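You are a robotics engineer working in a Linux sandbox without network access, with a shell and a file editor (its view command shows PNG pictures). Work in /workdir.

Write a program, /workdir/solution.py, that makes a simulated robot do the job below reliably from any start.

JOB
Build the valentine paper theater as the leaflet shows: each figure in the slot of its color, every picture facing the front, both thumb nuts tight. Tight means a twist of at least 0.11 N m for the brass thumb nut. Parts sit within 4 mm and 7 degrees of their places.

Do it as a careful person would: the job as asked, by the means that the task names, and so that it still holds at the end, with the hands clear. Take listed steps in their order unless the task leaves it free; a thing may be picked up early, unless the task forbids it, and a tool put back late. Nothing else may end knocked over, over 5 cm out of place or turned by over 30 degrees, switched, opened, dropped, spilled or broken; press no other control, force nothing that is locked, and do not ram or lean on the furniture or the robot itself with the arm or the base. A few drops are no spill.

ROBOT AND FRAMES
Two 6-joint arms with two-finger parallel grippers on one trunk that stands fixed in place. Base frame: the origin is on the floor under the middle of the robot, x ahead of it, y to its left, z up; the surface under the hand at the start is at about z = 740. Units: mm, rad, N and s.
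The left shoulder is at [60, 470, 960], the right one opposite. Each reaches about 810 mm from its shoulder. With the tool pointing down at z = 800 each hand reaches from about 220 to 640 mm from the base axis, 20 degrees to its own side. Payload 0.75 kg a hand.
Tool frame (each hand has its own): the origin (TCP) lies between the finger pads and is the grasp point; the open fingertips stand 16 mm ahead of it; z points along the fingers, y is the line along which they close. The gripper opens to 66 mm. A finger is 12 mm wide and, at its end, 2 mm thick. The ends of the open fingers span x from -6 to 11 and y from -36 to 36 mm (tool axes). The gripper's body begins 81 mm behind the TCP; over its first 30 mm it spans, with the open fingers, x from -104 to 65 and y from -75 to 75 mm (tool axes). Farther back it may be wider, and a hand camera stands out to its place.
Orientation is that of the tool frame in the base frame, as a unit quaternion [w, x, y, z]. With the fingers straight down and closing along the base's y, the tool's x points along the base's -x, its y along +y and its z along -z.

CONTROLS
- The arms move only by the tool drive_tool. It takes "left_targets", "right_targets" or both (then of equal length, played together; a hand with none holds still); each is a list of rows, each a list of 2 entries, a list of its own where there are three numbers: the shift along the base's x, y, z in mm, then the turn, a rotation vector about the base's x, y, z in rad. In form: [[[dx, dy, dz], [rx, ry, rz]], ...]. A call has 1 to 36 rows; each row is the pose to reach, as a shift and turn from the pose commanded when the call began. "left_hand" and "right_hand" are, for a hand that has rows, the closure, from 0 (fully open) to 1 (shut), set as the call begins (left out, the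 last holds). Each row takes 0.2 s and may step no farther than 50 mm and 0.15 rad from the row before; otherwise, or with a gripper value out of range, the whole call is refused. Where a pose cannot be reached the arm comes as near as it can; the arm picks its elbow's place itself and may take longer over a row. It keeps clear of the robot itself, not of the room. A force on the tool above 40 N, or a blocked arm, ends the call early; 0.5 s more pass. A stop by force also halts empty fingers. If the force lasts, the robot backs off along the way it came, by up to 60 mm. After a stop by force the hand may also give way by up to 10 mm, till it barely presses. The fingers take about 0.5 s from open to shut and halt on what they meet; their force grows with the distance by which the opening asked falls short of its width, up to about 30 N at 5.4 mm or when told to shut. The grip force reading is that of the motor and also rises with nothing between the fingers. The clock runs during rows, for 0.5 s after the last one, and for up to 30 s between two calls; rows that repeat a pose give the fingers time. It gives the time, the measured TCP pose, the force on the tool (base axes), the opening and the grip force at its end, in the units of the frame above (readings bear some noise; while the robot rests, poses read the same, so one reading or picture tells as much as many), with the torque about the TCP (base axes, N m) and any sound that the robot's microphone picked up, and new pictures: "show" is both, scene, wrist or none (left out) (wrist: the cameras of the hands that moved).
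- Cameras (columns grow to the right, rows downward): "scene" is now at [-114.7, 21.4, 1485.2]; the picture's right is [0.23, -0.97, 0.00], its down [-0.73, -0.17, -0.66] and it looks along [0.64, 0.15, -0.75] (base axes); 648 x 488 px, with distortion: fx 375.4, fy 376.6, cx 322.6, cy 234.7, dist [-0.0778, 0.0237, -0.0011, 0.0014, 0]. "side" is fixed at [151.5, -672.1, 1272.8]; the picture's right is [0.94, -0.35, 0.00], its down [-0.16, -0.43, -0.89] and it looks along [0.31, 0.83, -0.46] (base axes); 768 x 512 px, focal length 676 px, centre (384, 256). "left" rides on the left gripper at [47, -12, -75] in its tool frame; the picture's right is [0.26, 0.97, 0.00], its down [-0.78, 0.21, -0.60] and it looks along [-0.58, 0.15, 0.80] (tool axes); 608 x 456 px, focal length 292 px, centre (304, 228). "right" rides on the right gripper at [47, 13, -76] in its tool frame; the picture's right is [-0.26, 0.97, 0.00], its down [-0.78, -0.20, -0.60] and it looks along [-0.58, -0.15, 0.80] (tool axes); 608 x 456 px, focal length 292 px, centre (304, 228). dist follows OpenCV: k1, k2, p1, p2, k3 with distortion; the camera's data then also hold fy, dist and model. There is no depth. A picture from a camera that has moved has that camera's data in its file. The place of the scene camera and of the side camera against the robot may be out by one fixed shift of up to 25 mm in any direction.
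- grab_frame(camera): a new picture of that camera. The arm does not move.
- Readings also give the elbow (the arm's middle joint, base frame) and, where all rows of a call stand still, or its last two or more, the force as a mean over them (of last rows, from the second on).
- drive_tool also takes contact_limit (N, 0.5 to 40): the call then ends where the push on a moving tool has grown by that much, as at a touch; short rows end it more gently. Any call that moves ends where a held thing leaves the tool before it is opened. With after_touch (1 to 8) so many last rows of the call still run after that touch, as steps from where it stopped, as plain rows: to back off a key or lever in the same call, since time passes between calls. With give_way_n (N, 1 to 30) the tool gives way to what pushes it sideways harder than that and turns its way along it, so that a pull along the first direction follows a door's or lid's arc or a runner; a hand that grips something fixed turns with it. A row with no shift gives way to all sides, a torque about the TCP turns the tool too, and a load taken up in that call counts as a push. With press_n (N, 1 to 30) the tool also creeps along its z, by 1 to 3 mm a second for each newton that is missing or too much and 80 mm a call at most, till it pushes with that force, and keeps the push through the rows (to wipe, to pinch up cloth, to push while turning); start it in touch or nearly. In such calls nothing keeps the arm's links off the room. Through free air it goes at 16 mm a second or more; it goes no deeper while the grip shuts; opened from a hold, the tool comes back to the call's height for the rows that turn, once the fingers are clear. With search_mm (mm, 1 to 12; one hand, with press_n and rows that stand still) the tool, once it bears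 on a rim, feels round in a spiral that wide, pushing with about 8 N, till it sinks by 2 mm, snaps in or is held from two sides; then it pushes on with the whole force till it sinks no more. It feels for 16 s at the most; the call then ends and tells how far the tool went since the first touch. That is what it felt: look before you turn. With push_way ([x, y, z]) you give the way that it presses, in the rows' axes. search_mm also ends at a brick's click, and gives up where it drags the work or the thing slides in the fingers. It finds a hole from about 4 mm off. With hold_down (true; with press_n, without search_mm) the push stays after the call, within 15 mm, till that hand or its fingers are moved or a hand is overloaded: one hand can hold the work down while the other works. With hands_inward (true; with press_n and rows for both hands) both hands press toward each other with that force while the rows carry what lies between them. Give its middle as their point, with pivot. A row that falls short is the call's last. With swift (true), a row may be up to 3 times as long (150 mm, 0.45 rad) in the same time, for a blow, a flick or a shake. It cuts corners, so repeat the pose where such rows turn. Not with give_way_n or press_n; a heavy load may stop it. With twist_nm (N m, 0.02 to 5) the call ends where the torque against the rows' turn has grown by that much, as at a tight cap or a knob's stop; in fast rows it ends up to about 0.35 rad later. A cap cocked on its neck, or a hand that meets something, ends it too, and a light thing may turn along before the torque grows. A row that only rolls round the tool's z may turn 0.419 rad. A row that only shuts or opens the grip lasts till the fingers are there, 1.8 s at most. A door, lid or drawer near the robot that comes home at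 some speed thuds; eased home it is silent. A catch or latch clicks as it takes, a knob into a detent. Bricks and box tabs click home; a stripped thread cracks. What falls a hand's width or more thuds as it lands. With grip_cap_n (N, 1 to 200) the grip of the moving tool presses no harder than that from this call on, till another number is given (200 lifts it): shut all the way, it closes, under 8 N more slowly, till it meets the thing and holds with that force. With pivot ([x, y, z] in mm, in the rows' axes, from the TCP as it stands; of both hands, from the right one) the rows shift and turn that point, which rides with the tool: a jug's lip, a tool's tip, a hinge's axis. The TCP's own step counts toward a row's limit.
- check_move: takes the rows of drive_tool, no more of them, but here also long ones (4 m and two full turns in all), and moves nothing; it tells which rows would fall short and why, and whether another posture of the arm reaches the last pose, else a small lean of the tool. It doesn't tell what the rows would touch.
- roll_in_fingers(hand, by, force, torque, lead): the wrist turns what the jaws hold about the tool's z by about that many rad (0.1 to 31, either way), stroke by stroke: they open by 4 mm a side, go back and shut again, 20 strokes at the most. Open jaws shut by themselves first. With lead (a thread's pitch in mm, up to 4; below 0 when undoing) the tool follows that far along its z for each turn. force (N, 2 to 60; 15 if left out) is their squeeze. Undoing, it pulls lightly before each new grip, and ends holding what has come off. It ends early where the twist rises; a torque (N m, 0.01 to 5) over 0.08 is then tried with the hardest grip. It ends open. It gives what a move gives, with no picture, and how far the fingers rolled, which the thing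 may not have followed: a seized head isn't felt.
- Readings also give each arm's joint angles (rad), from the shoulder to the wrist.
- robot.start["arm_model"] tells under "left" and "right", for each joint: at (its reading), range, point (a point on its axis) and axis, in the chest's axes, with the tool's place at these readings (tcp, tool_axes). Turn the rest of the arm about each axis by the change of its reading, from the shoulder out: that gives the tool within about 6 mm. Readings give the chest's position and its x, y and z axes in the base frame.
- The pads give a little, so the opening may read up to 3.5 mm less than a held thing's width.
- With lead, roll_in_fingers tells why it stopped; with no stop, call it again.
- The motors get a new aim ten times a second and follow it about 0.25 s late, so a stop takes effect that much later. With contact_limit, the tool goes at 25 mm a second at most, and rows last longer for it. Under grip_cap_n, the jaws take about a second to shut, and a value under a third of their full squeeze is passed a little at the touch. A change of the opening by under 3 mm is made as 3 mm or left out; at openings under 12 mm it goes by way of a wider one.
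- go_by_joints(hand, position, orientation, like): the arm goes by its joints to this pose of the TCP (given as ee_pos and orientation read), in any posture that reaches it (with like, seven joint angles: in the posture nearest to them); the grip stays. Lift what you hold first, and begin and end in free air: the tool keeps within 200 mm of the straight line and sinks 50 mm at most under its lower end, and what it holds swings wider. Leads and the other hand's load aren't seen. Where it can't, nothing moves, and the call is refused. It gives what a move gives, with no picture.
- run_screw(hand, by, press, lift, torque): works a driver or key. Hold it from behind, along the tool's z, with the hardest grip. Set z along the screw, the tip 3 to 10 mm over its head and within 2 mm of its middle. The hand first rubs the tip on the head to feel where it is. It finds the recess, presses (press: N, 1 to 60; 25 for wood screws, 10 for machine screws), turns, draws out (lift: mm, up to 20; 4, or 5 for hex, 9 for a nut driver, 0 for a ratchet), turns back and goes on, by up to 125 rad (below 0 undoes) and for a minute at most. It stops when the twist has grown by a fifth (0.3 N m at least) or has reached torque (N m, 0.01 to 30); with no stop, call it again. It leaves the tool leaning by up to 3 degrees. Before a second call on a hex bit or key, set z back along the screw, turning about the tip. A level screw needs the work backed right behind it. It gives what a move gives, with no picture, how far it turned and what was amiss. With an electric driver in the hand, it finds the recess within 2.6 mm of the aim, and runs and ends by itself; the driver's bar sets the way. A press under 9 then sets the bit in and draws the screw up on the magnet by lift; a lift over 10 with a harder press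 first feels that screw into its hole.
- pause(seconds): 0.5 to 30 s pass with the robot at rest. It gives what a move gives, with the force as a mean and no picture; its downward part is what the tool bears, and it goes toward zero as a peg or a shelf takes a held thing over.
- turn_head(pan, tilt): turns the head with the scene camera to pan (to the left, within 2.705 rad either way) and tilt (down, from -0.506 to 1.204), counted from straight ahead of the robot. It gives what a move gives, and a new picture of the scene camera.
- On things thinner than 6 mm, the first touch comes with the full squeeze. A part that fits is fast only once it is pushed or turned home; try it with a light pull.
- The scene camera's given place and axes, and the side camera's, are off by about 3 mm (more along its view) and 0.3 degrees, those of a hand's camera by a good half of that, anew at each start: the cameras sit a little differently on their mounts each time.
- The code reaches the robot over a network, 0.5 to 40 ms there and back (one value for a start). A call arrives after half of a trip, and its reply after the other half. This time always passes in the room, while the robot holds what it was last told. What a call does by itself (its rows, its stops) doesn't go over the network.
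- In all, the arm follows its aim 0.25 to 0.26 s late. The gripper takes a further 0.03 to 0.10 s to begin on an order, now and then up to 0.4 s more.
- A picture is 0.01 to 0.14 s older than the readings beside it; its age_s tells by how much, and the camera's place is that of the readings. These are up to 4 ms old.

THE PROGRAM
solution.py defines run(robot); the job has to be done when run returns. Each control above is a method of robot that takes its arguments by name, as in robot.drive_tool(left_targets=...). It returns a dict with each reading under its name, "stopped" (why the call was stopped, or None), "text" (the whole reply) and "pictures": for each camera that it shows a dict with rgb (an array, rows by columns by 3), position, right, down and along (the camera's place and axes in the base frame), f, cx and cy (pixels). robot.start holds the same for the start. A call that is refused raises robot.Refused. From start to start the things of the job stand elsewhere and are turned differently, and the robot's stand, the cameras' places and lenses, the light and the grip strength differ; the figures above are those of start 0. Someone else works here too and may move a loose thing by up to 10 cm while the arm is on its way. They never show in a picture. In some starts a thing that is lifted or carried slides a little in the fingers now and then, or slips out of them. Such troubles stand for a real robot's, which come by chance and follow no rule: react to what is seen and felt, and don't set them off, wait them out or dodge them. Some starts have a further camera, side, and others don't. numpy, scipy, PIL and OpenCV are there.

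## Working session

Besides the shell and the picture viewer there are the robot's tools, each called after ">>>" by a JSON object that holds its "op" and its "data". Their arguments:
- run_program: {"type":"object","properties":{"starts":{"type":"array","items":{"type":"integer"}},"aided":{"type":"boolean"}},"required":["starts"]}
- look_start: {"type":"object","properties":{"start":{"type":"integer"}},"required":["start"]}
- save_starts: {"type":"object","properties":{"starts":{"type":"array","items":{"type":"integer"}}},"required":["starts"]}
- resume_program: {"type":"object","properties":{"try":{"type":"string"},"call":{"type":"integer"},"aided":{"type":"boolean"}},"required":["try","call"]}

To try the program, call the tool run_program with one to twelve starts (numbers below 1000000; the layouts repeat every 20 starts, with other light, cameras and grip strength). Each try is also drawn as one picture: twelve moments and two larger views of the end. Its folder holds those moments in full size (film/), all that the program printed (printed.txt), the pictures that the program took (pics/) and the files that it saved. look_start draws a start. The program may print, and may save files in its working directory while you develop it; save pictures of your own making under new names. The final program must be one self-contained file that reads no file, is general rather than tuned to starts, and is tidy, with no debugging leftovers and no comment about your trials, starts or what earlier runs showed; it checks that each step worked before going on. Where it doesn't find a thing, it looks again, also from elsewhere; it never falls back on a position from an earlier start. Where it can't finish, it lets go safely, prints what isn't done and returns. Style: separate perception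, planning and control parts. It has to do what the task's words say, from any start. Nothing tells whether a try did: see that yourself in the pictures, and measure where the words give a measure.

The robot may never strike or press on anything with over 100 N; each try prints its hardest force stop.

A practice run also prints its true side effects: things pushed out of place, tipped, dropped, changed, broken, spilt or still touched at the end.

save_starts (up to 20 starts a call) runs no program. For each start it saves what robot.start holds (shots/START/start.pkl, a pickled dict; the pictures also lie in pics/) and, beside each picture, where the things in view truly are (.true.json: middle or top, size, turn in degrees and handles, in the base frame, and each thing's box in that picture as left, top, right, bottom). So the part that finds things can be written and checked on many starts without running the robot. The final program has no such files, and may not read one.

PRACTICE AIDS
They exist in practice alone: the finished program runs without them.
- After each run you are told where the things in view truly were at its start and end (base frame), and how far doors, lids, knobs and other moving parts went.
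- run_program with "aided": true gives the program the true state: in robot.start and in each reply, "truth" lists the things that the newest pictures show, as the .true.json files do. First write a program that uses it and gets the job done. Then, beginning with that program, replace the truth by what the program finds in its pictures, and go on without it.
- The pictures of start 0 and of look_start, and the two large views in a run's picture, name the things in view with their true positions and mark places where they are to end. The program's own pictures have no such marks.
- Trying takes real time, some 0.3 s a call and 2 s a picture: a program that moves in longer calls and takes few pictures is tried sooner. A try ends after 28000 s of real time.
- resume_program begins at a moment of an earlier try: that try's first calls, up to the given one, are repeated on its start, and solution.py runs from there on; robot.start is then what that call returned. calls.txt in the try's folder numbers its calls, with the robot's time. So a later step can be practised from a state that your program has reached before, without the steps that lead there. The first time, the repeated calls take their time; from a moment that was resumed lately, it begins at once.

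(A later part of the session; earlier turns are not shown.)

>>> {"op": "run_program", "data": {"starts": [1000,1001,1002,1003,1004,1005,1006,1007,1008,1009,1010,1011], "aided": false}}

```text
start 1000: the program ran to its end; ended at 1544 s after 773 calls; force stops 0; side effects: none; picture: runs/030_start1000/film.png
truly, at the start (base frame, mm): grooved side wall middle [535.0, 221.0, 826.0], turned -90.0 degrees; grooved side wall middle [535.0, -75.0, 826.0], turned 90.0 degrees; blue sky flat middle [590.0, -199.0, 810.0], turned -90.0 degrees; green garden flat middle [492.0, 345.0, 810.0], turned -90.0 degrees; pink hearts flat middle [490.0, -199.0, 810.0], turned -90.0 degrees; red curtain flat middle [590.0, 345.0, 810.0], turned -90.0 degrees; bear figure middle [390.0, -237.0, 790.0], turned -90.0 degrees; puppy figure middle [390.0, 382.0, 792.0], turned -90.0 degrees; lamb figure middle [355.0, 308.0, 786.0], turned -90.0 degrees; mail box figure middle [355.0, -162.0, 781.0], turned -90.0 degrees; yellow flower bush middle [390.0, -82.0, 768.0], turned -90.0 degrees; theater roof middle [341.0, 121.0, 766.0], turned 4.0 degrees; heart crest middle [390.0, 228.0, 783.0], turned -90.0 degrees; brass thumb nut middle [347.0, 217.0, 754.0], turned -45.0 degrees; brass thumb nut middle [336.0, -102.0, 754.0], turned 165.0 degrees; blue project board middle [460.0, 73.0, 752.0], turned -90.0 degrees
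truly, at the end (base frame, mm): grooved side wall middle [504.0, 144.0, 826.0], turned -91.0 degrees; grooved side wall middle [504.0, 3.0, 826.0], turned 89.0 degrees; blue sky flat middle [540.0, 73.0, 823.0], turned -90.0 degrees; green garden flat middle [516.0, 73.0, 823.0], turned -90.0 degrees; pink hearts flat middle [492.0, 73.0, 823.0], turned -90.0 degrees; red curtain flat middle [468.0, 74.0, 823.0], turned -90.0 degrees; bear figure middle [504.0, 94.0, 792.0], turned -91.0 degrees; puppy figure middle [504.0, 53.0, 794.0], turned -91.0 degrees; lamb figure middle [528.0, 72.0, 788.0], turned -91.0 degrees; mail box figure middle [480.0, 117.0, 783.0], turned -90.0 degrees; yellow flower bush middle [452.0, 44.0, 770.0], turned -90.0 degrees; theater roof middle [505.0, 74.0, 893.0], turned 90.0 degrees; heart crest middle [505.0, 74.0, 924.0], turned -90.0 degrees; brass thumb nut middle [504.0, 147.0, 897.0], turned -85.0 degrees; brass thumb nut middle [504.0, 0.0, 897.0], turned 140.0 degrees
The theater is built.

start 1001: the program ran to its end; ended at 1497 s after 754 calls; force stops 0; side effects: none; picture: runs/030_start1001/film.png
truly, at the start (base frame, mm): grooved side wall middle [535.0, 171.0, 826.0], turned -90.0 degrees; grooved side wall middle [535.0, -125.0, 826.0], turned 90.0 degrees; blue sky flat middle [590.0, -249.0, 810.0], turned -90.0 degrees; green garden flat middle [492.0, 295.0, 810.0], turned -90.0 degrees; pink hearts flat middle [490.0, -249.0, 810.0], turned -90.0 degrees; red curtain flat middle [590.0, 295.0, 810.0], turned -90.0 degrees; bear figure middle [390.0, -287.0, 790.0], turned -90.0 degrees; puppy figure middle [390.0, 332.0, 792.0], turned -90.0 degrees; lamb figure middle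 [355.0, 258.0, 786.0], turned -90.0 degrees; mail box figure middle [355.0, -212.0, 781.0], turned -90.0 degrees; yellow flower bush middle [390.0, -132.0, 768.0], turned -90.0 degrees; theater roof middle [331.0, 32.0, 764.0], turned 130.0 degrees; heart crest middle [390.0, 178.0, 783.0], turned -90.0 degrees; brass thumb nut middle [320.0, 198.0, 754.0], turned 146.0 degrees; brass thumb nut middle [330.0, -112.0, 754.0], turned -90.0 degrees; blue project board middle [460.0, 23.0, 752.0], turned -90.0 degrees
truly, at the end (base frame, mm): grooved side wall middle [502.0, 84.0, 826.0], turned -96.0 degrees; grooved side wall middle [488.0, -56.0, 826.0], turned 84.0 degrees; blue sky flat middle [531.0, 10.0, 823.0], turned -96.0 degrees; green garden flat middle [507.0, 13.0, 823.0], turned -96.0 degrees; pink hearts flat middle [483.0, 15.0, 823.0], turned -96.0 degrees; red curtain flat middle [459.0, 18.0, 823.0], turned -96.0 degrees; bear figure middle [497.0, 33.0, 792.0], turned -96.0 degrees; puppy figure middle [495.0, -7.0, 794.0], turned -96.0 degrees; lamb figure middle [519.0, 9.0, 788.0], turned -96.0 degrees; mail box figure middle [475.0, 59.0, 783.0], turned -96.0 degrees; yellow flower bush middle [440.0, -10.0, 770.0], turned -96.0 degrees; theater roof middle [495.0, 14.0, 893.0], turned 84.0 degrees; heart crest middle [495.0, 15.0, 924.0], turned -96.0 degrees; brass thumb nut middle [502.0, 86.0, 897.0], turned 103.0 degrees; brass thumb nut middle [487.0, -59.0, 897.0], turned -113.0 degrees
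The theater is built.

start 1002: the program ran to its end; ended at 1443 s after 742 calls; force stops 0; side effects: none; picture: runs/030_start1002/film.png
truly, at the start (base frame, mm): grooved side wall middle [485.0, 171.0, 826.0], turned -90.0 degrees; grooved side wall middle [485.0, -125.0, 826.0], turned 90.0 degrees; blue sky flat middle [540.0, -249.0, 810.0], turned -90.0 degrees; green garden flat middle [442.0, 295.0, 810.0], turned -90.0 degrees; pink hearts flat middle [440.0, -249.0, 810.0], turned -90.0 degrees; red curtain flat middle [540.0, 295.0, 810.0], turned -90.0 degrees; bear figure middle [340.0, -287.0, 790.0], turned -90.0 degrees; puppy figure middle [340.0, 332.0, 792.0], turned -90.0 degrees; lamb figure middle [305.0, 258.0, 786.0], turned -90.0 degrees; mail box figure middle [305.0, -212.0, 781.0], turned -90.0 degrees; yellow flower bush middle [340.0, -132.0, 768.0], turned -90.0 degrees; theater roof middle [310.0, 23.0, 766.0], turned -90.0 degrees; heart crest middle [340.0, 178.0, 783.0], turned -90.0 degrees; brass thumb nut middle [270.0, 228.0, 754.0], turned -153.0 degrees; brass thumb nut middle [260.0, -111.0, 754.0], turned 157.0 degrees; blue project board middle [410.0, 23.0, 752.0], turned -90.0 degrees
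truly, at the end (base frame, mm): grooved side wall middle [451.0, 86.0, 826.0], turned -93.0 degrees; grooved side wall middle [445.0, -55.0, 826.0], turned 87.0 degrees; blue sky flat middle [484.0, 14.0, 823.0], turned -93.0 degrees; green garden flat middle [460.0, 15.0, 823.0], turned -93.0 degrees; pink hearts flat middle [436.0, 16.0, 823.0], turned -93.0 degrees; red curtain flat middle [413.0, 17.0, 823.0], turned -93.0 degrees; bear figure middle [449.0, 35.0, 792.0], turned -93.0 degrees; puppy figure middle [447.0, -5.0, 794.0], turned -93.0 degrees; lamb figure middle [472.0, 12.0, 788.0], turned -93.0 degrees; mail box figure middle [426.0, 60.0, 783.0], turned -93.0 degrees; yellow flower bush middle [395.0, -12.0, 770.0], turned -93.0 degrees; theater roof middle [449.0, 16.0, 893.0], turned -93.0 degrees; heart crest middle [449.0, 16.0, 924.0], turned -93.0 degrees; brass thumb nut middle [451.0, 88.0, 897.0], turned 144.0 degrees; brass thumb nut middle [445.0, -57.0, 897.0], turned 144.0 degrees
The theater is built.

start 1003: the program ran to its end; ended at 1541 s after 785 calls; force stops 0; side effects: none; picture: runs/030_start1003/film.png
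truly, at the start (base frame, mm): grooved side wall middle [535.0, 221.0, 826.0], turned -90.0 degrees; grooved side wall middle [535.0, -75.0, 826.0], turned 90.0 degrees; blue sky flat middle [590.0, -199.0, 810.0], turned -90.0 degrees; green garden flat middle [492.0, 345.0, 810.0], turned -90.0 degrees; pink hearts flat middle [490.0, -199.0, 810.0], turned -90.0 degrees; red curtain flat middle [590.0, 345.0, 810.0], turned -90.0 degrees; bear figure middle [390.0, -237.0, 790.0], turned -90.0 degrees; puppy figure middle [390.0, 382.0, 792.0], turned -90.0 degrees; lamb figure middle [355.0, 308.0, 786.0], turned -90.0 degrees; mail box figure middle [355.0, -162.0, 781.0], turned -90.0 degrees; yellow flower bush middle [390.0, -82.0, 768.0], turned -90.0 degrees; theater roof middle [312.0, 60.0, 761.0], turned 72.0 degrees; heart crest middle [390.0, 228.0, 783.0], turned -90.0 degrees; brass thumb nut middle [330.0, 208.0, 754.0], turned -90.0 degrees; brass thumb nut middle [330.0, -62.0, 754.0], turned -90.0 degrees; blue project board middle [460.0, 73.0, 752.0], turned -90.0 degrees
truly, at the end (base frame, mm): grooved side wall middle [498.0, 140.0, 826.0], turned -91.0 degrees; grooved side wall middle [497.0, -2.0, 826.0], turned 89.0 degrees; blue sky flat middle [533.0, 69.0, 823.0], turned -90.0 degrees; green garden flat middle [510.0, 69.0, 823.0], turned -90.0 degrees; pink hearts flat middle [486.0, 70.0, 823.0], turned -90.0 degrees; red curtain flat middle [462.0, 70.0, 823.0], turned -90.0 degrees; bear figure middle [498.0, 89.0, 792.0], turned -91.0 degrees; puppy figure middle [497.0, 49.0, 794.0], turned -91.0 degrees; lamb figure middle [522.0, 67.0, 788.0], turned -91.0 degrees; mail box figure middle [474.0, 112.0, 783.0], turned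 -91.0 degrees; yellow flower bush middle [445.0, 40.0, 770.0], turned -91.0 degrees; theater roof middle [498.0, 69.0, 893.0], turned 90.0 degrees; heart crest middle [498.0, 69.0, 924.0], turned -90.0 degrees; brass thumb nut middle [498.0, 142.0, 897.0], turned -111.0 degrees; brass thumb nut middle [497.0, -4.0, 897.0], turned -134.0 degrees
The theater is built.

start 1004: the program ran to its end; ended at 1441 s after 711 calls; force stops 0; side effects: none; picture: runs/030_start1004/film.png
truly, at the start (base frame, mm): grooved side wall middle [535.0, 171.0, 826.0], turned -90.0 degrees; grooved side wall middle [535.0, -125.0, 826.0], turned 90.0 degrees; blue sky flat middle [590.0, -249.0, 810.0], turned -90.0 degrees; green garden flat middle [492.0, 295.0, 810.0], turned -90.0 degrees; pink hearts flat middle [490.0, -249.0, 810.0], turned -90.0 degrees; red curtain flat middle [590.0, 295.0, 810.0], turned -90.0 degrees; bear figure middle [390.0, -287.0, 790.0], turned -90.0 degrees; puppy figure middle [390.0, 332.0, 792.0], turned -90.0 degrees; lamb figure middle [355.0, 258.0, 786.0], turned -90.0 degrees; mail box figure middle [355.0, -212.0, 781.0], turned -90.0 degrees; yellow flower bush middle [390.0, -132.0, 768.0], turned -90.0 degrees; theater roof middle [289.0, 35.0, 756.0], turned 82.0 degrees; heart crest middle [390.0, 178.0, 783.0], turned -90.0 degrees; brass thumb nut middle [351.0, 184.0, 754.0], turned -56.0 degrees; brass thumb nut middle [334.0, -129.0, 754.0], turned -134.0 degrees; blue project board middle [460.0, 23.0, 752.0], turned -90.0 degrees
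truly, at the end (base frame, mm): grooved side wall middle [497.0, 78.0, 826.0], turned -93.0 degrees; grooved side wall middle [490.0, -63.0, 826.0], turned 87.0 degrees; blue sky flat middle [529.0, 6.0, 823.0], turned -93.0 degrees; green garden flat middle [505.0, 7.0, 823.0], turned -93.0 degrees; pink hearts flat middle [481.0, 9.0, 823.0], turned -93.0 degrees; red curtain flat middle [458.0, 9.0, 823.0], turned -93.0 degrees; bear figure middle [494.0, 27.0, 792.0], turned -93.0 degrees; puppy figure middle [493.0, -13.0, 794.0], turned -93.0 degrees; lamb figure middle [517.0, 4.0, 788.0], turned -93.0 degrees; mail box figure middle [472.0, 52.0, 783.0], turned -93.0 degrees; yellow flower bush middle [440.0, -20.0, 770.0], turned -93.0 degrees; theater roof middle [493.0, 7.0, 893.0], turned -92.0 degrees; heart crest middle [493.0, 7.0, 924.0], turned -92.0 degrees; brass thumb nut middle [497.0, 81.0, 897.0], turned -120.0 degrees; brass thumb nut middle [490.0, -65.0, 897.0], turned -166.0 degrees
The theater is built.

start 1005: the program ran to its end; ended at 1564 s after 778 calls; force stops 0; side effects: none; picture: runs/030_start1005/film.png
truly, at the start (base frame, mm): grooved side wall middle [585.0, 171.0, 826.0], turned -90.0 degrees; grooved side wall middle [585.0, -125.0, 826.0], turned 90.0 degrees; blue sky flat middle [640.0, -249.0, 810.0], turned -90.0 degrees; green garden flat middle [542.0, 295.0, 810.0], turned -90.0 degrees; pink hearts flat middle [540.0, -249.0, 810.0], turned -90.0 degrees; red curtain flat middle [640.0, 295.0, 810.0], turned -90.0 degrees; bear figure middle [440.0, -287.0, 790.0], turned -90.0 degrees; puppy figure middle [440.0, 332.0, 792.0], turned -90.0 degrees; lamb figure middle [405.0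, 258.0, 786.0], turned -90.0 degrees; mail box figure middle [405.0, -212.0, 781.0], turned -90.0 degrees; yellow flower bush middle [440.0, -132.0, 768.0], turned -90.0 degrees; theater roof middle [390.0, 56.0, 765.0], turned 13.0 degrees; heart crest middle [440.0, 178.0, 783.0], turned -90.0 degrees; brass thumb nut middle [370.0, 223.0, 754.0], turned 120.0 degrees; brass thumb nut middle [380.0, -112.0, 754.0], turned -90.0 degrees; blue project board middle [510.0, 23.0, 752.0], turned -90.0 degrees
truly, at the end (base frame, mm): grooved side wall middle [545.0, 82.0, 826.0], turned -94.0 degrees; grooved side wall middle [536.0, -60.0, 826.0], turned 86.0 degrees; blue sky flat middle [576.0, 8.0, 823.0], turned -94.0 degrees; green garden flat middle [552.0, 10.0, 823.0], turned -94.0 degrees; pink hearts flat middle [528.0, 12.0, 823.0], turned -94.0 degrees; red curtain flat middle [505.0, 13.0, 823.0], turned -94.0 degrees; bear figure middle [541.0, 31.0, 792.0], turned -94.0 degrees; puppy figure middle [539.0, -9.0, 794.0], turned -94.0 degrees; lamb figure middle [564.0, 7.0, 788.0], turned -94.0 degrees; mail box figure middle [520.0, 56.0, 783.0], turned -94.0 degrees; yellow flower bush middle [486.0, -15.0, 770.0], turned -94.0 degrees; theater roof middle [541.0, 11.0, 893.0], turned 87.0 degrees; heart crest middle [541.0, 11.0, 924.0], turned -93.0 degrees; brass thumb nut middle [545.0, 84.0, 897.0], turned 79.0 degrees; brass thumb nut middle [536.0, -62.0, 897.0], turned -146.0 degrees
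The theater is built.

start 1006: the program ran to its end; ended at 2096 s after 1111 calls; force stops 0; side effects: none; picture: runs/030_start1006/film.png
truly, at the start (base frame, mm): grooved side wall middle [635.0, 121.0, 826.0], turned -90.0 degrees; grooved side wall middle [635.0, -175.0, 826.0], turned 90.0 degrees; blue sky flat middle [690.0, -299.0, 810.0], turned -90.0 degrees; green garden flat middle [592.0, 245.0, 810.0], turned -90.0 degrees; pink hearts flat middle [590.0, -299.0, 810.0], turned -90.0 degrees; red curtain flat middle [690.0, 245.0, 810.0], turned -90.0 degrees; bear figure middle [490.0, -337.0, 790.0], turned -90.0 degrees; puppy figure middle [490.0, 282.0, 792.0], turned -90.0 degrees; lamb figure middle [455.0, 208.0, 786.0], turned -90.0 degrees; mail box figure middle [455.0, -262.0, 781.0], turned -90.0 degrees; yellow flower bush middle [490.0, -182.0, 768.0], turned -90.0 degrees; theater roof middle [469.0, -28.0, 766.0], turned -105.0 degrees; heart crest middle [490.0, 128.0, 783.0], turned -90.0 degrees; brass thumb nut middle [430.0, 108.0, 754.0], turned -90.0 degrees; brass thumb nut middle [415.0, -206.0, 754.0], turned -153.0 degrees; blue project board middle [560.0, -27.0, 752.0], turned -90.0 degrees
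truly, at the end (base frame, mm): grooved side wall middle [608.0, 48.0, 826.0], turned -91.0 degrees; grooved side wall middle [607.0, -94.0, 826.0], turned 89.0 degrees; blue sky flat middle [644.0, -23.0, 823.0], turned -90.0 degrees; green garden flat middle [620.0, -23.0, 823.0], turned -90.0 degrees; pink hearts flat middle [596.0, -22.0, 823.0], turned -90.0 degrees; red curtain flat middle [572.0, -22.0, 823.0], turned -91.0 degrees; bear figure middle [608.0, -3.0, 792.0], turned -90.0 degrees; puppy figure middle [608.0, -43.0, 794.0], turned -91.0 degrees; lamb figure middle [632.0, -25.0, 788.0], turned -91.0 degrees; mail box figure middle [584.0, 20.0, 783.0], turned -91.0 degrees; yellow flower bush middle [555.0, -52.0, 770.0], turned -90.0 degrees; theater roof middle [609.0, -23.0, 893.0], turned -90.0 degrees; heart crest middle [609.0, -23.0, 924.0], turned -90.0 degrees; brass thumb nut middle [608.0, 50.0, 897.0], turned 169.0 degrees; brass thumb nut middle [607.0, -96.0, 897.0], turned 177.0 degrees
The theater is built.

start 1007: the program ran to its end; ended at 1655 s after 823 calls; force stops 0; side effects: none; picture: runs/030_start1007/film.png
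truly, at the start (base frame, mm): grooved side wall middle [535.0, 121.0, 826.0], turned -90.0 degrees; grooved side wall middle [535.0, -175.0, 826.0], turned 90.0 degrees; blue sky flat middle [590.0, -299.0, 810.0], turned -90.0 degrees; green garden flat middle [492.0, 245.0, 810.0], turned -90.0 degrees; pink hearts flat middle [490.0, -299.0, 810.0], turned -90.0 degrees; red curtain flat middle [590.0, 245.0, 810.0], turned -90.0 degrees; bear figure middle [390.0, -337.0, 790.0], turned -90.0 degrees; puppy figure middle [390.0, 282.0, 792.0], turned -90.0 degrees; lamb figure middle [355.0, 208.0, 786.0], turned -90.0 degrees; mail box figure middle [355.0, -262.0, 781.0], turned -90.0 degrees; yellow flower bush middle [390.0, -182.0, 768.0], turned -90.0 degrees; theater roof middle [351.0, -31.0, 766.0], turned -112.0 degrees; heart crest middle [390.0, 128.0, 783.0], turned -90.0 degrees; brass thumb nut middle [330.0, 108.0, 754.0], turned -90.0 degrees; brass thumb nut middle [314.0, -192.0, 754.0], turned 36.0 degrees; blue project board middle [460.0, -27.0, 752.0], turned -90.0 degrees
truly, at the end (base frame, mm): grooved side wall middle [494.0, 33.0, 826.0], turned -94.0 degrees; grooved side wall middle [485.0, -109.0, 826.0], turned 86.0 degrees; blue sky flat middle [525.0, -40.0, 823.0], turned -94.0 degrees; green garden flat middle [501.0, -38.0, 823.0], turned -94.0 degrees; pink hearts flat middle [477.0, -37.0, 823.0], turned -94.0 degrees; red curtain flat middle [454.0, -36.0, 823.0], turned -94.0 degrees; bear figure middle [490.0, -19.0, 792.0], turned -94.0 degrees; puppy figure middle [488.0, -58.0, 794.0], turned -94.0 degrees; lamb figure middle [513.0, -42.0, 788.0], turned -94.0 degrees; mail box figure middle [468.0, 6.0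, 783.0], turned -94.0 degrees; yellow flower bush middle [435.0, -65.0, 770.0], turned -94.0 degrees; theater roof middle [490.0, -37.0, 893.0], turned -94.0 degrees; heart crest middle [489.0, -36.0, 924.0], turned -94.0 degrees; brass thumb nut middle [494.0, 35.0, 897.0], turned -133.0 degrees; brass thumb nut middle [485.0, -111.0, 897.0], turned 29.0 degrees
Trouble: the lamb does not go in
Trouble: the right arm stopped: stopped in row 5 (right hand): the held thing left the tool; the commanded pose is now the measured one
The theater is built.

start 1008: the program ran to its end; ended at 1427 s after 724 calls; force stops 0; side effects: none; picture: runs/030_start1008/film.png
truly, at the start (base frame, mm): grooved side wall middle [535.0, 121.0, 826.0], turned -90.0 degrees; grooved side wall middle [535.0, -175.0, 826.0], turned 90.0 degrees; blue sky flat middle [590.0, -299.0, 810.0], turned -90.0 degrees; green garden flat middle [492.0, 245.0, 810.0], turned -90.0 degrees; pink hearts flat middle [490.0, -299.0, 810.0], turned -90.0 degrees; red curtain flat middle [590.0, 245.0, 810.0], turned -90.0 degrees; bear figure middle [390.0, -337.0, 790.0], turned -90.0 degrees; puppy figure middle [390.0, 282.0, 792.0], turned -90.0 degrees; lamb figure middle [355.0, 208.0, 786.0], turned -90.0 degrees; mail box figure middle [355.0, -262.0, 781.0], turned -90.0 degrees; yellow flower bush middle [390.0, -182.0, 768.0], turned -90.0 degrees; theater roof middle [360.0, -27.0, 766.0], turned -90.0 degrees; heart crest middle [390.0, 128.0, 783.0], turned -90.0 degrees; brass thumb nut middle [330.0, 108.0, 754.0], turned -90.0 degrees; brass thumb nut middle [330.0, -162.0, 754.0], turned -90.0 degrees; blue project board middle [460.0, -27.0, 752.0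], turned -90.0 degrees
truly, at the end (base frame, mm): grooved side wall middle [492.0, 37.0, 826.0], turned -94.0 degrees; grooved side wall middle [483.0, -105.0, 826.0], turned 86.0 degrees; blue sky flat middle [523.0, -37.0, 823.0], turned -93.0 degrees; green garden flat middle [499.0, -35.0, 823.0], turned -93.0 degrees; pink hearts flat middle [475.0, -34.0, 823.0], turned -93.0 degrees; red curtain flat middle [452.0, -32.0, 823.0], turned -93.0 degrees; bear figure middle [488.0, -15.0, 792.0], turned -93.0 degrees; puppy figure middle [486.0, -55.0, 794.0], turned -93.0 degrees; lamb figure middle [511.0, -38.0, 788.0], turned -93.0 degrees; mail box figure middle [466.0, 10.0, 783.0], turned -93.0 degrees; yellow flower bush middle [433.0, -61.0, 770.0], turned -93.0 degrees; theater roof middle [488.0, -34.0, 893.0], turned -93.0 degrees; heart crest middle [488.0, -33.0, 924.0], turned -93.0 degrees; brass thumb nut middle [492.0, 39.0, 897.0], turned -143.0 degrees; brass thumb nut middle [483.0, -108.0, 897.0], turned -133.0 degrees
Trouble: the right nut is not where it was seen
The theater is built.

start 1009: the program ran to its end; ended at 1419 s after 729 calls; force stops 0; side effects: none; picture: runs/030_start1009/film.png
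truly, at the start (base frame, mm): grooved side wall middle [535.0, 221.0, 826.0], turned -90.0 degrees; grooved side wall middle [535.0, -75.0, 826.0], turned 90.0 degrees; blue sky flat middle [590.0, -199.0, 810.0], turned -90.0 degrees; green garden flat middle [492.0, 345.0, 810.0], turned -90.0 degrees; pink hearts flat middle [490.0, -199.0, 810.0], turned -90.0 degrees; red curtain flat middle [590.0, 345.0, 810.0], turned -90.0 degrees; bear figure middle [390.0, -237.0, 790.0], turned -90.0 degrees; puppy figure middle [390.0, 382.0, 792.0], turned -90.0 degrees; lamb figure middle [355.0, 308.0, 786.0], turned -90.0 degrees; mail box figure middle [355.0, -162.0, 781.0], turned -90.0 degrees; yellow flower bush middle [390.0, -82.0, 768.0], turned -90.0 degrees; theater roof middle [315.0, 69.0, 761.0], turned -94.0 degrees; heart crest middle [390.0, 228.0, 783.0], turned -90.0 degrees; brass thumb nut middle [330.0, 208.0, 754.0], turned -90.0 degrees; brass thumb nut middle [330.0, -62.0, 754.0], turned -90.0 degrees; blue project board middle [460.0, 73.0, 752.0], turned -90.0 degrees
truly, at the end (base frame, mm): grooved side wall middle [477.0, 115.0, 826.0], turned -102.0 degrees; grooved side wall middle [450.0, -25.0, 826.0], turned 78.0 degrees; blue sky flat middle [499.0, 37.0, 823.0], turned -101.0 degrees; green garden flat middle [475.0, 42.0, 823.0], turned -101.0 degrees; pink hearts flat middle [452.0, 47.0, 823.0], turned -101.0 degrees; red curtain flat middle [428.0, 52.0, 823.0], turned -101.0 degrees; bear figure middle [467.0, 64.0, 792.0], turned -102.0 degrees; puppy figure middle [459.0, 24.0, 794.0], turned -102.0 degrees; lamb figure middle [487.0, 38.0, 788.0], turned -101.0 degrees; mail box figure middle [448.0, 92.0, 783.0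], turned -101.0 degrees; yellow flower bush middle [390.0, -82.0, 768.0], turned -90.0 degrees; theater roof middle [464.0, 45.0, 893.0], turned 78.0 degrees; heart crest middle [390.0, 228.0, 783.0], turned -90.0 degrees; brass thumb nut middle [592.0, 60.0, 754.0], turned 81.0 degrees; brass thumb nut middle [478.0, 117.0, 897.0], turned -141.0 degrees
Trouble: the left arm stopped: stopped in row 8 (left hand): the held thing left the tool; the commanded pose is now the measured one
Trouble: the left nut does not go in
Trouble: the left nut left the fingers
Trouble: the right nut is not to be seen
Trouble: the right nut is not to be seen
Trouble: the right nut is not to be seen
Trouble: the right nut is not to be seen
Trouble: the right nut is not to be seen
Trouble: the right nut is not to be seen
Trouble: the right nut is not to be seen
Trouble: gave up
Not done: right nut, bush, heart

start 1010: the program ran to its end; ended at 733 s after 394 calls; force stops 0; side effects: th stage on the floor; th wall0 on the floor; th bear on the floor; th puppy on the floor; th lamb on the floor; th mail on the floor; picture: runs/030_start1010/film.png
truly, at the start (base frame, mm): grooved side wall middle [585.0, 171.0, 826.0], turned -90.0 degrees; grooved side wall middle [585.0, -125.0, 826.0], turned 90.0 degrees; blue sky flat middle [640.0, -249.0, 810.0], turned -90.0 degrees; green garden flat middle [542.0, 295.0, 810.0], turned -90.0 degrees; pink hearts flat middle [540.0, -249.0, 810.0], turned -90.0 degrees; red curtain flat middle [640.0, 295.0, 810.0], turned -90.0 degrees; bear figure middle [440.0, -287.0, 790.0], turned -90.0 degrees; puppy figure middle [440.0, 332.0, 792.0], turned -90.0 degrees; lamb figure middle [405.0, 258.0, 786.0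], turned -90.0 degrees; mail box figure middle [405.0, -212.0, 781.0], turned -90.0 degrees; yellow flower bush middle [440.0, -132.0, 768.0], turned -90.0 degrees; theater roof middle [410.0, 23.0, 766.0], turned -90.0 degrees; heart crest middle [440.0, 178.0, 783.0], turned -90.0 degrees; brass thumb nut middle [391.0, 146.0, 754.0], turned 144.0 degrees; brass thumb nut middle [377.0, -159.0, 754.0], turned 98.0 degrees; blue project board middle [510.0, 23.0, 752.0], turned -90.0 degrees
truly, at the end (base frame, mm): grooved side wall middle [51.0, -351.0, 15.0], turned -30.0 degrees; grooved side wall middle [712.0, -220.0, 760.0], turned 0.0 degrees; blue sky flat middle [636.0, -249.0, 810.0], turned -90.0 degrees; green garden flat middle [543.0, 295.0, 810.0], turned -90.0 degrees; pink hearts flat middle [540.0, -249.0, 810.0], turned -90.0 degrees; red curtain flat middle [640.0, 295.0, 810.0], turned -90.0 degrees; bear figure middle [268.0, -747.0, 1.0], turned -53.0 degrees; puppy figure middle [172.0, -766.0, 1.0], turned -64.0 degrees; lamb figure middle [282.0, -502.0, 1.0], turned -20.0 degrees; mail box figure middle [102.0, -578.0, 1.0], turned 142.0 degrees; yellow flower bush middle [440.0, -132.0, 768.0], turned -90.0 degrees; theater roof middle [403.0, 22.0, 766.0], turned -85.0 degrees; heart crest middle [440.0, 178.0, 783.0], turned -90.0 degrees; brass thumb nut middle [391.0, 146.0, 754.0], turned 144.0 degrees; brass thumb nut middle [377.0, -159.0, 754.0], turned 98.0 degrees
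Trouble: the bear does not go in
Trouble: the right wall does not go in
Trouble: the right wall left the fingers
Trouble: the right wall is not to be seen
Trouble: the right wall is not to be seen
Trouble: the right wall is not to be seen
Trouble: the right wall is not to be seen
Trouble: the right wall is not to be seen
Trouble: gave up
Not done: right wall, blue flat, green flat, pink flat, red flat, roof, left nut, right nut, bush, heart

start 1011: the program ran to its end; ended at 1584 s after 808 calls; force stops 0; side effects: none; picture: runs/030_start1011/film.png
truly, at the start (base frame, mm): grooved side wall middle [535.0, 221.0, 826.0], turned -90.0 degrees; grooved side wall middle [535.0, -75.0, 826.0], turned 90.0 degrees; blue sky flat middle [590.0, -199.0, 810.0], turned -90.0 degrees; green garden flat middle [492.0, 345.0, 810.0], turned -90.0 degrees; pink hearts flat middle [490.0, -199.0, 810.0], turned -90.0 degrees; red curtain flat middle [590.0, 345.0, 810.0], turned -90.0 degrees; bear figure middle [390.0, -237.0, 790.0], turned -90.0 degrees; puppy figure middle [390.0, 382.0, 792.0], turned -90.0 degrees; lamb figure middle [355.0, 308.0, 786.0], turned -90.0 degrees; mail box figure middle [355.0, -162.0, 781.0], turned -90.0 degrees; yellow flower bush middle [390.0, -82.0, 768.0], turned -90.0 degrees; theater roof middle [295.0, 68.0, 757.0], turned -86.0 degrees; heart crest middle [390.0, 228.0, 783.0], turned -90.0 degrees; brass thumb nut middle [334.0, 262.0, 754.0], turned 146.0 degrees; brass thumb nut middle [330.0, -62.0, 754.0], turned -90.0 degrees; blue project board middle [460.0, 73.0, 752.0], turned -90.0 degrees
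truly, at the end (base frame, mm): grooved side wall middle [497.0, 133.0, 826.0], turned -93.0 degrees; grooved side wall middle [490.0, -8.0, 826.0], turned 87.0 degrees; blue sky flat middle [529.0, 61.0, 823.0], turned -93.0 degrees; green garden flat middle [505.0, 62.0, 823.0], turned -93.0 degrees; pink hearts flat middle [481.0, 63.0, 823.0], turned -93.0 degrees; red curtain flat middle [458.0, 64.0, 823.0], turned -93.0 degrees; bear figure middle [494.0, 82.0, 792.0], turned -93.0 degrees; puppy figure middle [492.0, 42.0, 794.0], turned -93.0 degrees; lamb figure middle [517.0, 59.0, 788.0], turned -93.0 degrees; mail box figure middle [472.0, 107.0, 783.0], turned -93.0 degrees; yellow flower bush middle [440.0, 35.0, 770.0], turned -93.0 degrees; theater roof middle [494.0, 63.0, 893.0], turned 87.0 degrees; heart crest middle [494.0, 62.0, 924.0], turned -93.0 degrees; brass thumb nut middle [497.0, 136.0, 897.0], turned -95.0 degrees; brass thumb nut middle [490.0, -11.0, 897.0], turned -130.0 degrees
Trouble: the right nut is not where it was seen
The theater is built.
```

```bash
cd /workdir; grep -n "JOB\|TROUBLE\|PULL\|PARK" runs/030_start1010/out.txt | cut -c1-160; sed -n '/JOB right wall/,$p' runs/030_start1010/out.txt | grep -v candidate | cut -c1-200 | head -120
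```

```text
19:19 PULL right [-19.1 -80.1  12.8   0.  150.    0. ] [19.  0.  0.] [ -5. -13.   0.]
26:44 JOB mail box right 1.17 tilt 38.0 sweep 0.0 drop 0 skew 0
41:75 JOB lamb left 0.89 tilt 38.0 sweep 0.0 drop 0 skew 0
59:111 JOB bear right 1.14 tilt 46.0 sweep 0.0 drop 0 skew 0
98:172 TROUBLE the bear does not go in
123:203 JOB puppy left 0.66 tilt 42.0 sweep 0.0 drop 0 skew 0
138:234 JOB left wall left 0.01 tilt 25.0 sweep 0.0 drop 0 skew 0
153:264 JOB right wall right 0.05 tilt 25.0 sweep 0.0 drop 0 skew 0
194:327 TROUBLE the right wall does not go in
208:340 TROUBLE the right wall left the fingers
239:366 TROUBLE the right wall is not to be seen
253:372 TROUBLE the right wall is not to be seen
267:379 TROUBLE the right wall is not to be seen
281:386 TROUBLE the right wall is not to be seen
296:393 TROUBLE the right wall is not to be seen
264 JOB right wall right 0.05 tilt 25.0 sweep 0.0 drop 0 skew 0
269   approach right wall [229.     0.58] 0.73
271   approach right wall [214.     0.53] 0.71
276   closed 11.2 [ 0.1 -0.3  0.5  0.1  0.1 -0.2] [5.8 4.8 0.3]
277   lifted [ 0.5  -0.2  24.42] 11.2 [-0.2  0.8 -4.6]
280   lookout [-115.25  245.75  149.74]
283    WIDE right wall 0.28 0.4 [-5.6 -1.7 -1.4 -0.9 -0.8 -1.1]
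283   measure [-5.7  0.  21.6 -0.2 -0.4 -0.6] grip [-5.9  0.3  3.1  0.   0.4  0.6] F [ 0.4 -0.3  1.3] [431.     0.68] [233.     0.41] 0.66 0.68
286   measure [ 1.1  1.  20.5 -0.5  1.4 -0.6] grip [-1.8  0.5  0.4 -0.2 -0.5  0.8] F [ 2.5  2.2 -1.9] [417.     0.56] [220.     0.35] 0.67 0.68
287     peck [-0. -0.] [-3.91 -3.01  3.81] [-8.3 -7.5  5.2]
289   measure [ 0.9 -2.5 15.4 -0.1 -0.8 -0.1] grip [-0.6  0.6  0.1  0.1  1.2  0.8] F [-8.3 -7.5  5.2] [428.     0.66] [195.     0.25] 0.65 0.67
290     peck [-0. -0.] [-2.38 -4.84  2.67] [ 1.9  4.3 10.3]
291     peck [-0. -0.] [-1.81 -1.79  2.43] [ 0.8  4.4 11.2]
293   measure [ 1.  -1.8 13.7 -0.4 -0.6 -0. ] grip [0.1 0.7 0.8 0.5 2.6 0.7] F [ 0.8  4.4 11.2] [425.     0.67] [182.     0.31] 0.67 0.68
294     peck [-0. -0.] [-1.79 -2.03  1.53] [2.  3.7 9.6]
295     peck [-0. -0.] [-2.24 -0.44  1.52] [1.7 2.5 8.3]
297   measure [ 0.4 -0.5 13.  -0.6 -0.1 -0. ] grip [0.2 0.7 1.3 0.5 3.8 0.9] F [1.7 2.5 8.3] [428.     0.68] [173.     0.35] 0.65 0.69
298     peck [-0.3  0.3] [-0.25 -0.13  0.81] [-2.1 -2.   6.3]
299     peck [-0.    0.75] [-1.33 -0.71  0.79] [2.2 4.9 9.9]
300      lower 6.0 [-1.7  -1.18 12.77] [2.1 4.  9.1]
302   measure [ 0.6 -1.4 12.1 -0.5 -0.3  0.1] grip [0.4 0.7 1.9 0.8 5.2 0.9] F [2.1 4.  9.1] [419.     0.71] [182.     0.31] 0.65 0.66
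303     peck [-0.    0.75] [-0.97  0.87  0.05] [2.2 4.5 7. ]
304     peck [0.45 0.75] [1.16 1.62 0.36] [-1.1 -0.7  5.7]
306   measure [ 0.5  0.4 12.6 -0.8  0.2 -0.4] grip [0.3 0.7 1.5 0.8 5.5 0.9] F [-1.1 -0.7  5.7] [420.     0.67] [165.     0.36] 0.64 0.69
307     peck [-0.9 -0.3] [-0.89  0.39  0.18] [2.1 3.3 6.8]
308      lower 6.0 [-1.89 -0.84 11.96] [2.  3.8 9.2]
309     peck [0.3  1.05] [-0.36  1.31  0.31] [0.4 2.  6. ]
311   measure [ 0.1  0.8 12.3 -0.4  0.1  0.2] grip [0.2 0.7 1.7 1.  6.2 0.9] F [0.4 2.  6. ] [418.     0.66] [148.     0.36] 0.63 0.7
312     peck [-0.75 -0.45] [0.39 0.72 0.24] [-2.4 -2.1  5.2]
313     peck [-0.75 -0.6 ] [0.28 0.83 0.14] [-0.7  0.   6.6]
314      lower 6.0 [ 0.26  0.16 12.05] [-0.7  1.1  8.1]
316   measure [ 0.5 -0.8 11.8 -0.7 -0.   0.1] grip [0.4 0.7 2.  1.  6.8 1. ] F [-0.7  1.1  8.1] [424.     0.67] [159.     0.34] 0.61 0.7
317     peck [-1.05 -0.3 ] [-0.55 -0.46 -0.22] [1.6 3.1 8. ]
318     peck [1.65 0.3 ] [0.97 1.88 0.09] [3.  2.3 5.7]
320   measure [ 0.5  0.9 11.1 -0.6  0.6 -0.4] grip [1.1 0.7 2.7 1.1 6.7 1. ] F [3.  2.3 5.7] [413.     0.69] [163.     0.35] 0.66 0.68
321     peck [1.8  0.15] [ 0.4   2.24 -1.35] [1.9 4.  7.6]
322      lower 6.0 [-0.07  1.02 10.55] [1.9 5.3 8.5]
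323     peck [ 1.8 -0. ] [ 1.76  3.37 -0.73] [-0.7 -1.4  4.7]
325   measure [ 0.   1.7 10.8 -0.5  0.8 -0.4] grip [1.1 0.7 3.1 1.1 6.4 1.1] F [-0.7 -1.4  4.7] [392.     0.69] [159.     0.32] 0.65 0.69
326     peck [ 1.8 -0. ] [ 2.92  2.26 -1.09] [0.2 0.6 4.4]
327      lower 6.0 [ 2.43  1.49 10.8 ] [1.5 1.1 6.9]
327 TROUBLE the right wall does not go in
333    stage 0.09 [114.2 -77.5 764.   -0.    0.   -5.5]
334 TEXT ['heard: thud, thud, thud, thud']
335    stage 0.12 [190.5 -86.1 764.   -0.    0.  -23.5]
337    stage 0.13 [260.6 -88.3 764.   -0.    0.  -28.3]
340 TROUBLE the right wall left the fingers
344    stage 0.16 [263.3 -76.6 764.   -0.   -0.  -14.7]
346    stage 0.14 [ 308.9 -104.2  764.    -0.    -0.    -8. ]
348    stage 0.22 [344.8 -48.6 764.    0.   -0.  -17.3]
351    stage 0.24 [392.3 -88.8 764.    0.   -0.  -14.7]
353    stage 0.26 [432.5 -17.5 764.    0.   -0.  -14.3]
355 glance [84.    0.09] [110.     0.76] [13.    0.91] [18.    0.91]
356    stage 0.22 [453.9  53.7 764.    0.   -0.  -10.2]
358    stage 0.17 [576.8  40.9 764.    0.   -0.  -43.6]
360    stage 0.13 [670.1  64.7 764.   -0.    0.  -30.7]
363    stage 0.17 [693.7  94.4 764.   -0.    0.  -33.6]
365    WIDE stage 0.1 0.23 [ 64.4  43.5   0.   -0.   -0.  -20.5]
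365    stage 0.39 [774.3  -1.1 764.   -0.    0.  -84.4]
366 TROUBLE the right wall is not to be seen
367    stage 0.25 [ 694.6   84.5  764.    -0.     0.  -110.5]
369    stage 0.31 [ 744.9   90.   764.    -0.     0.  -103. ]
371    stage 0.55 [ 827.3  130.5  764.    -0.     0.  -115.4]
372 glance [62.    0.28] [109.     0.76] [13.   0.9] [18.    0.91]
372 TROUBLE the right wall is not to be seen
374    stage 0.22 [890.2 132.6 764.   -0.    0.  -85.5]
376    stage 0.0 [890.4 132.6 764.   -0.    0.  -85.5]
378    stage 0.65 [ 828.7  129.7  764.    -0.     0.  -115.7]
379 glance [63.    0.31] [110.     0.75] [13.   0.9] [18.    0.91]
379 TROUBLE the right wall is not to be seen
381    stage 0.24 [ 830.8  209.8  764.    -0.     0.  -139.8]
383    stage 0.0 [ 831.   209.8  764.    -0.     0.  -139.8]
385    stage 0.57 [ 826.3  123.9  764.    -0.     0.  -120.6]
386 glance [65.    0.33] [110.     0.76] [12.   0.9] [18.    0.91]
386 TROUBLE the right wall is not to be seen
388    stage 0.25 [ 778.4  152.2  764.    -0.     0.  -121.1]
390    WIDE stage 0.03 0.3 [-29.8 -51.    0.   -0.   -0.    7. ]
390    stage 0.3 [ 750.6  203.9  764.    -0.     0.  -114.1]
392    stage 0.63 [ 825.6  125.7  764.    -0.     0.  -119.7]
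393 glance [65.   0.3] [111.     0.75] [13.    0.91] [18.    0.91]
393 TROUBLE the right wall is not to be seen
394 END cpu 251.48 sim 733.5 wall 3133.68
```

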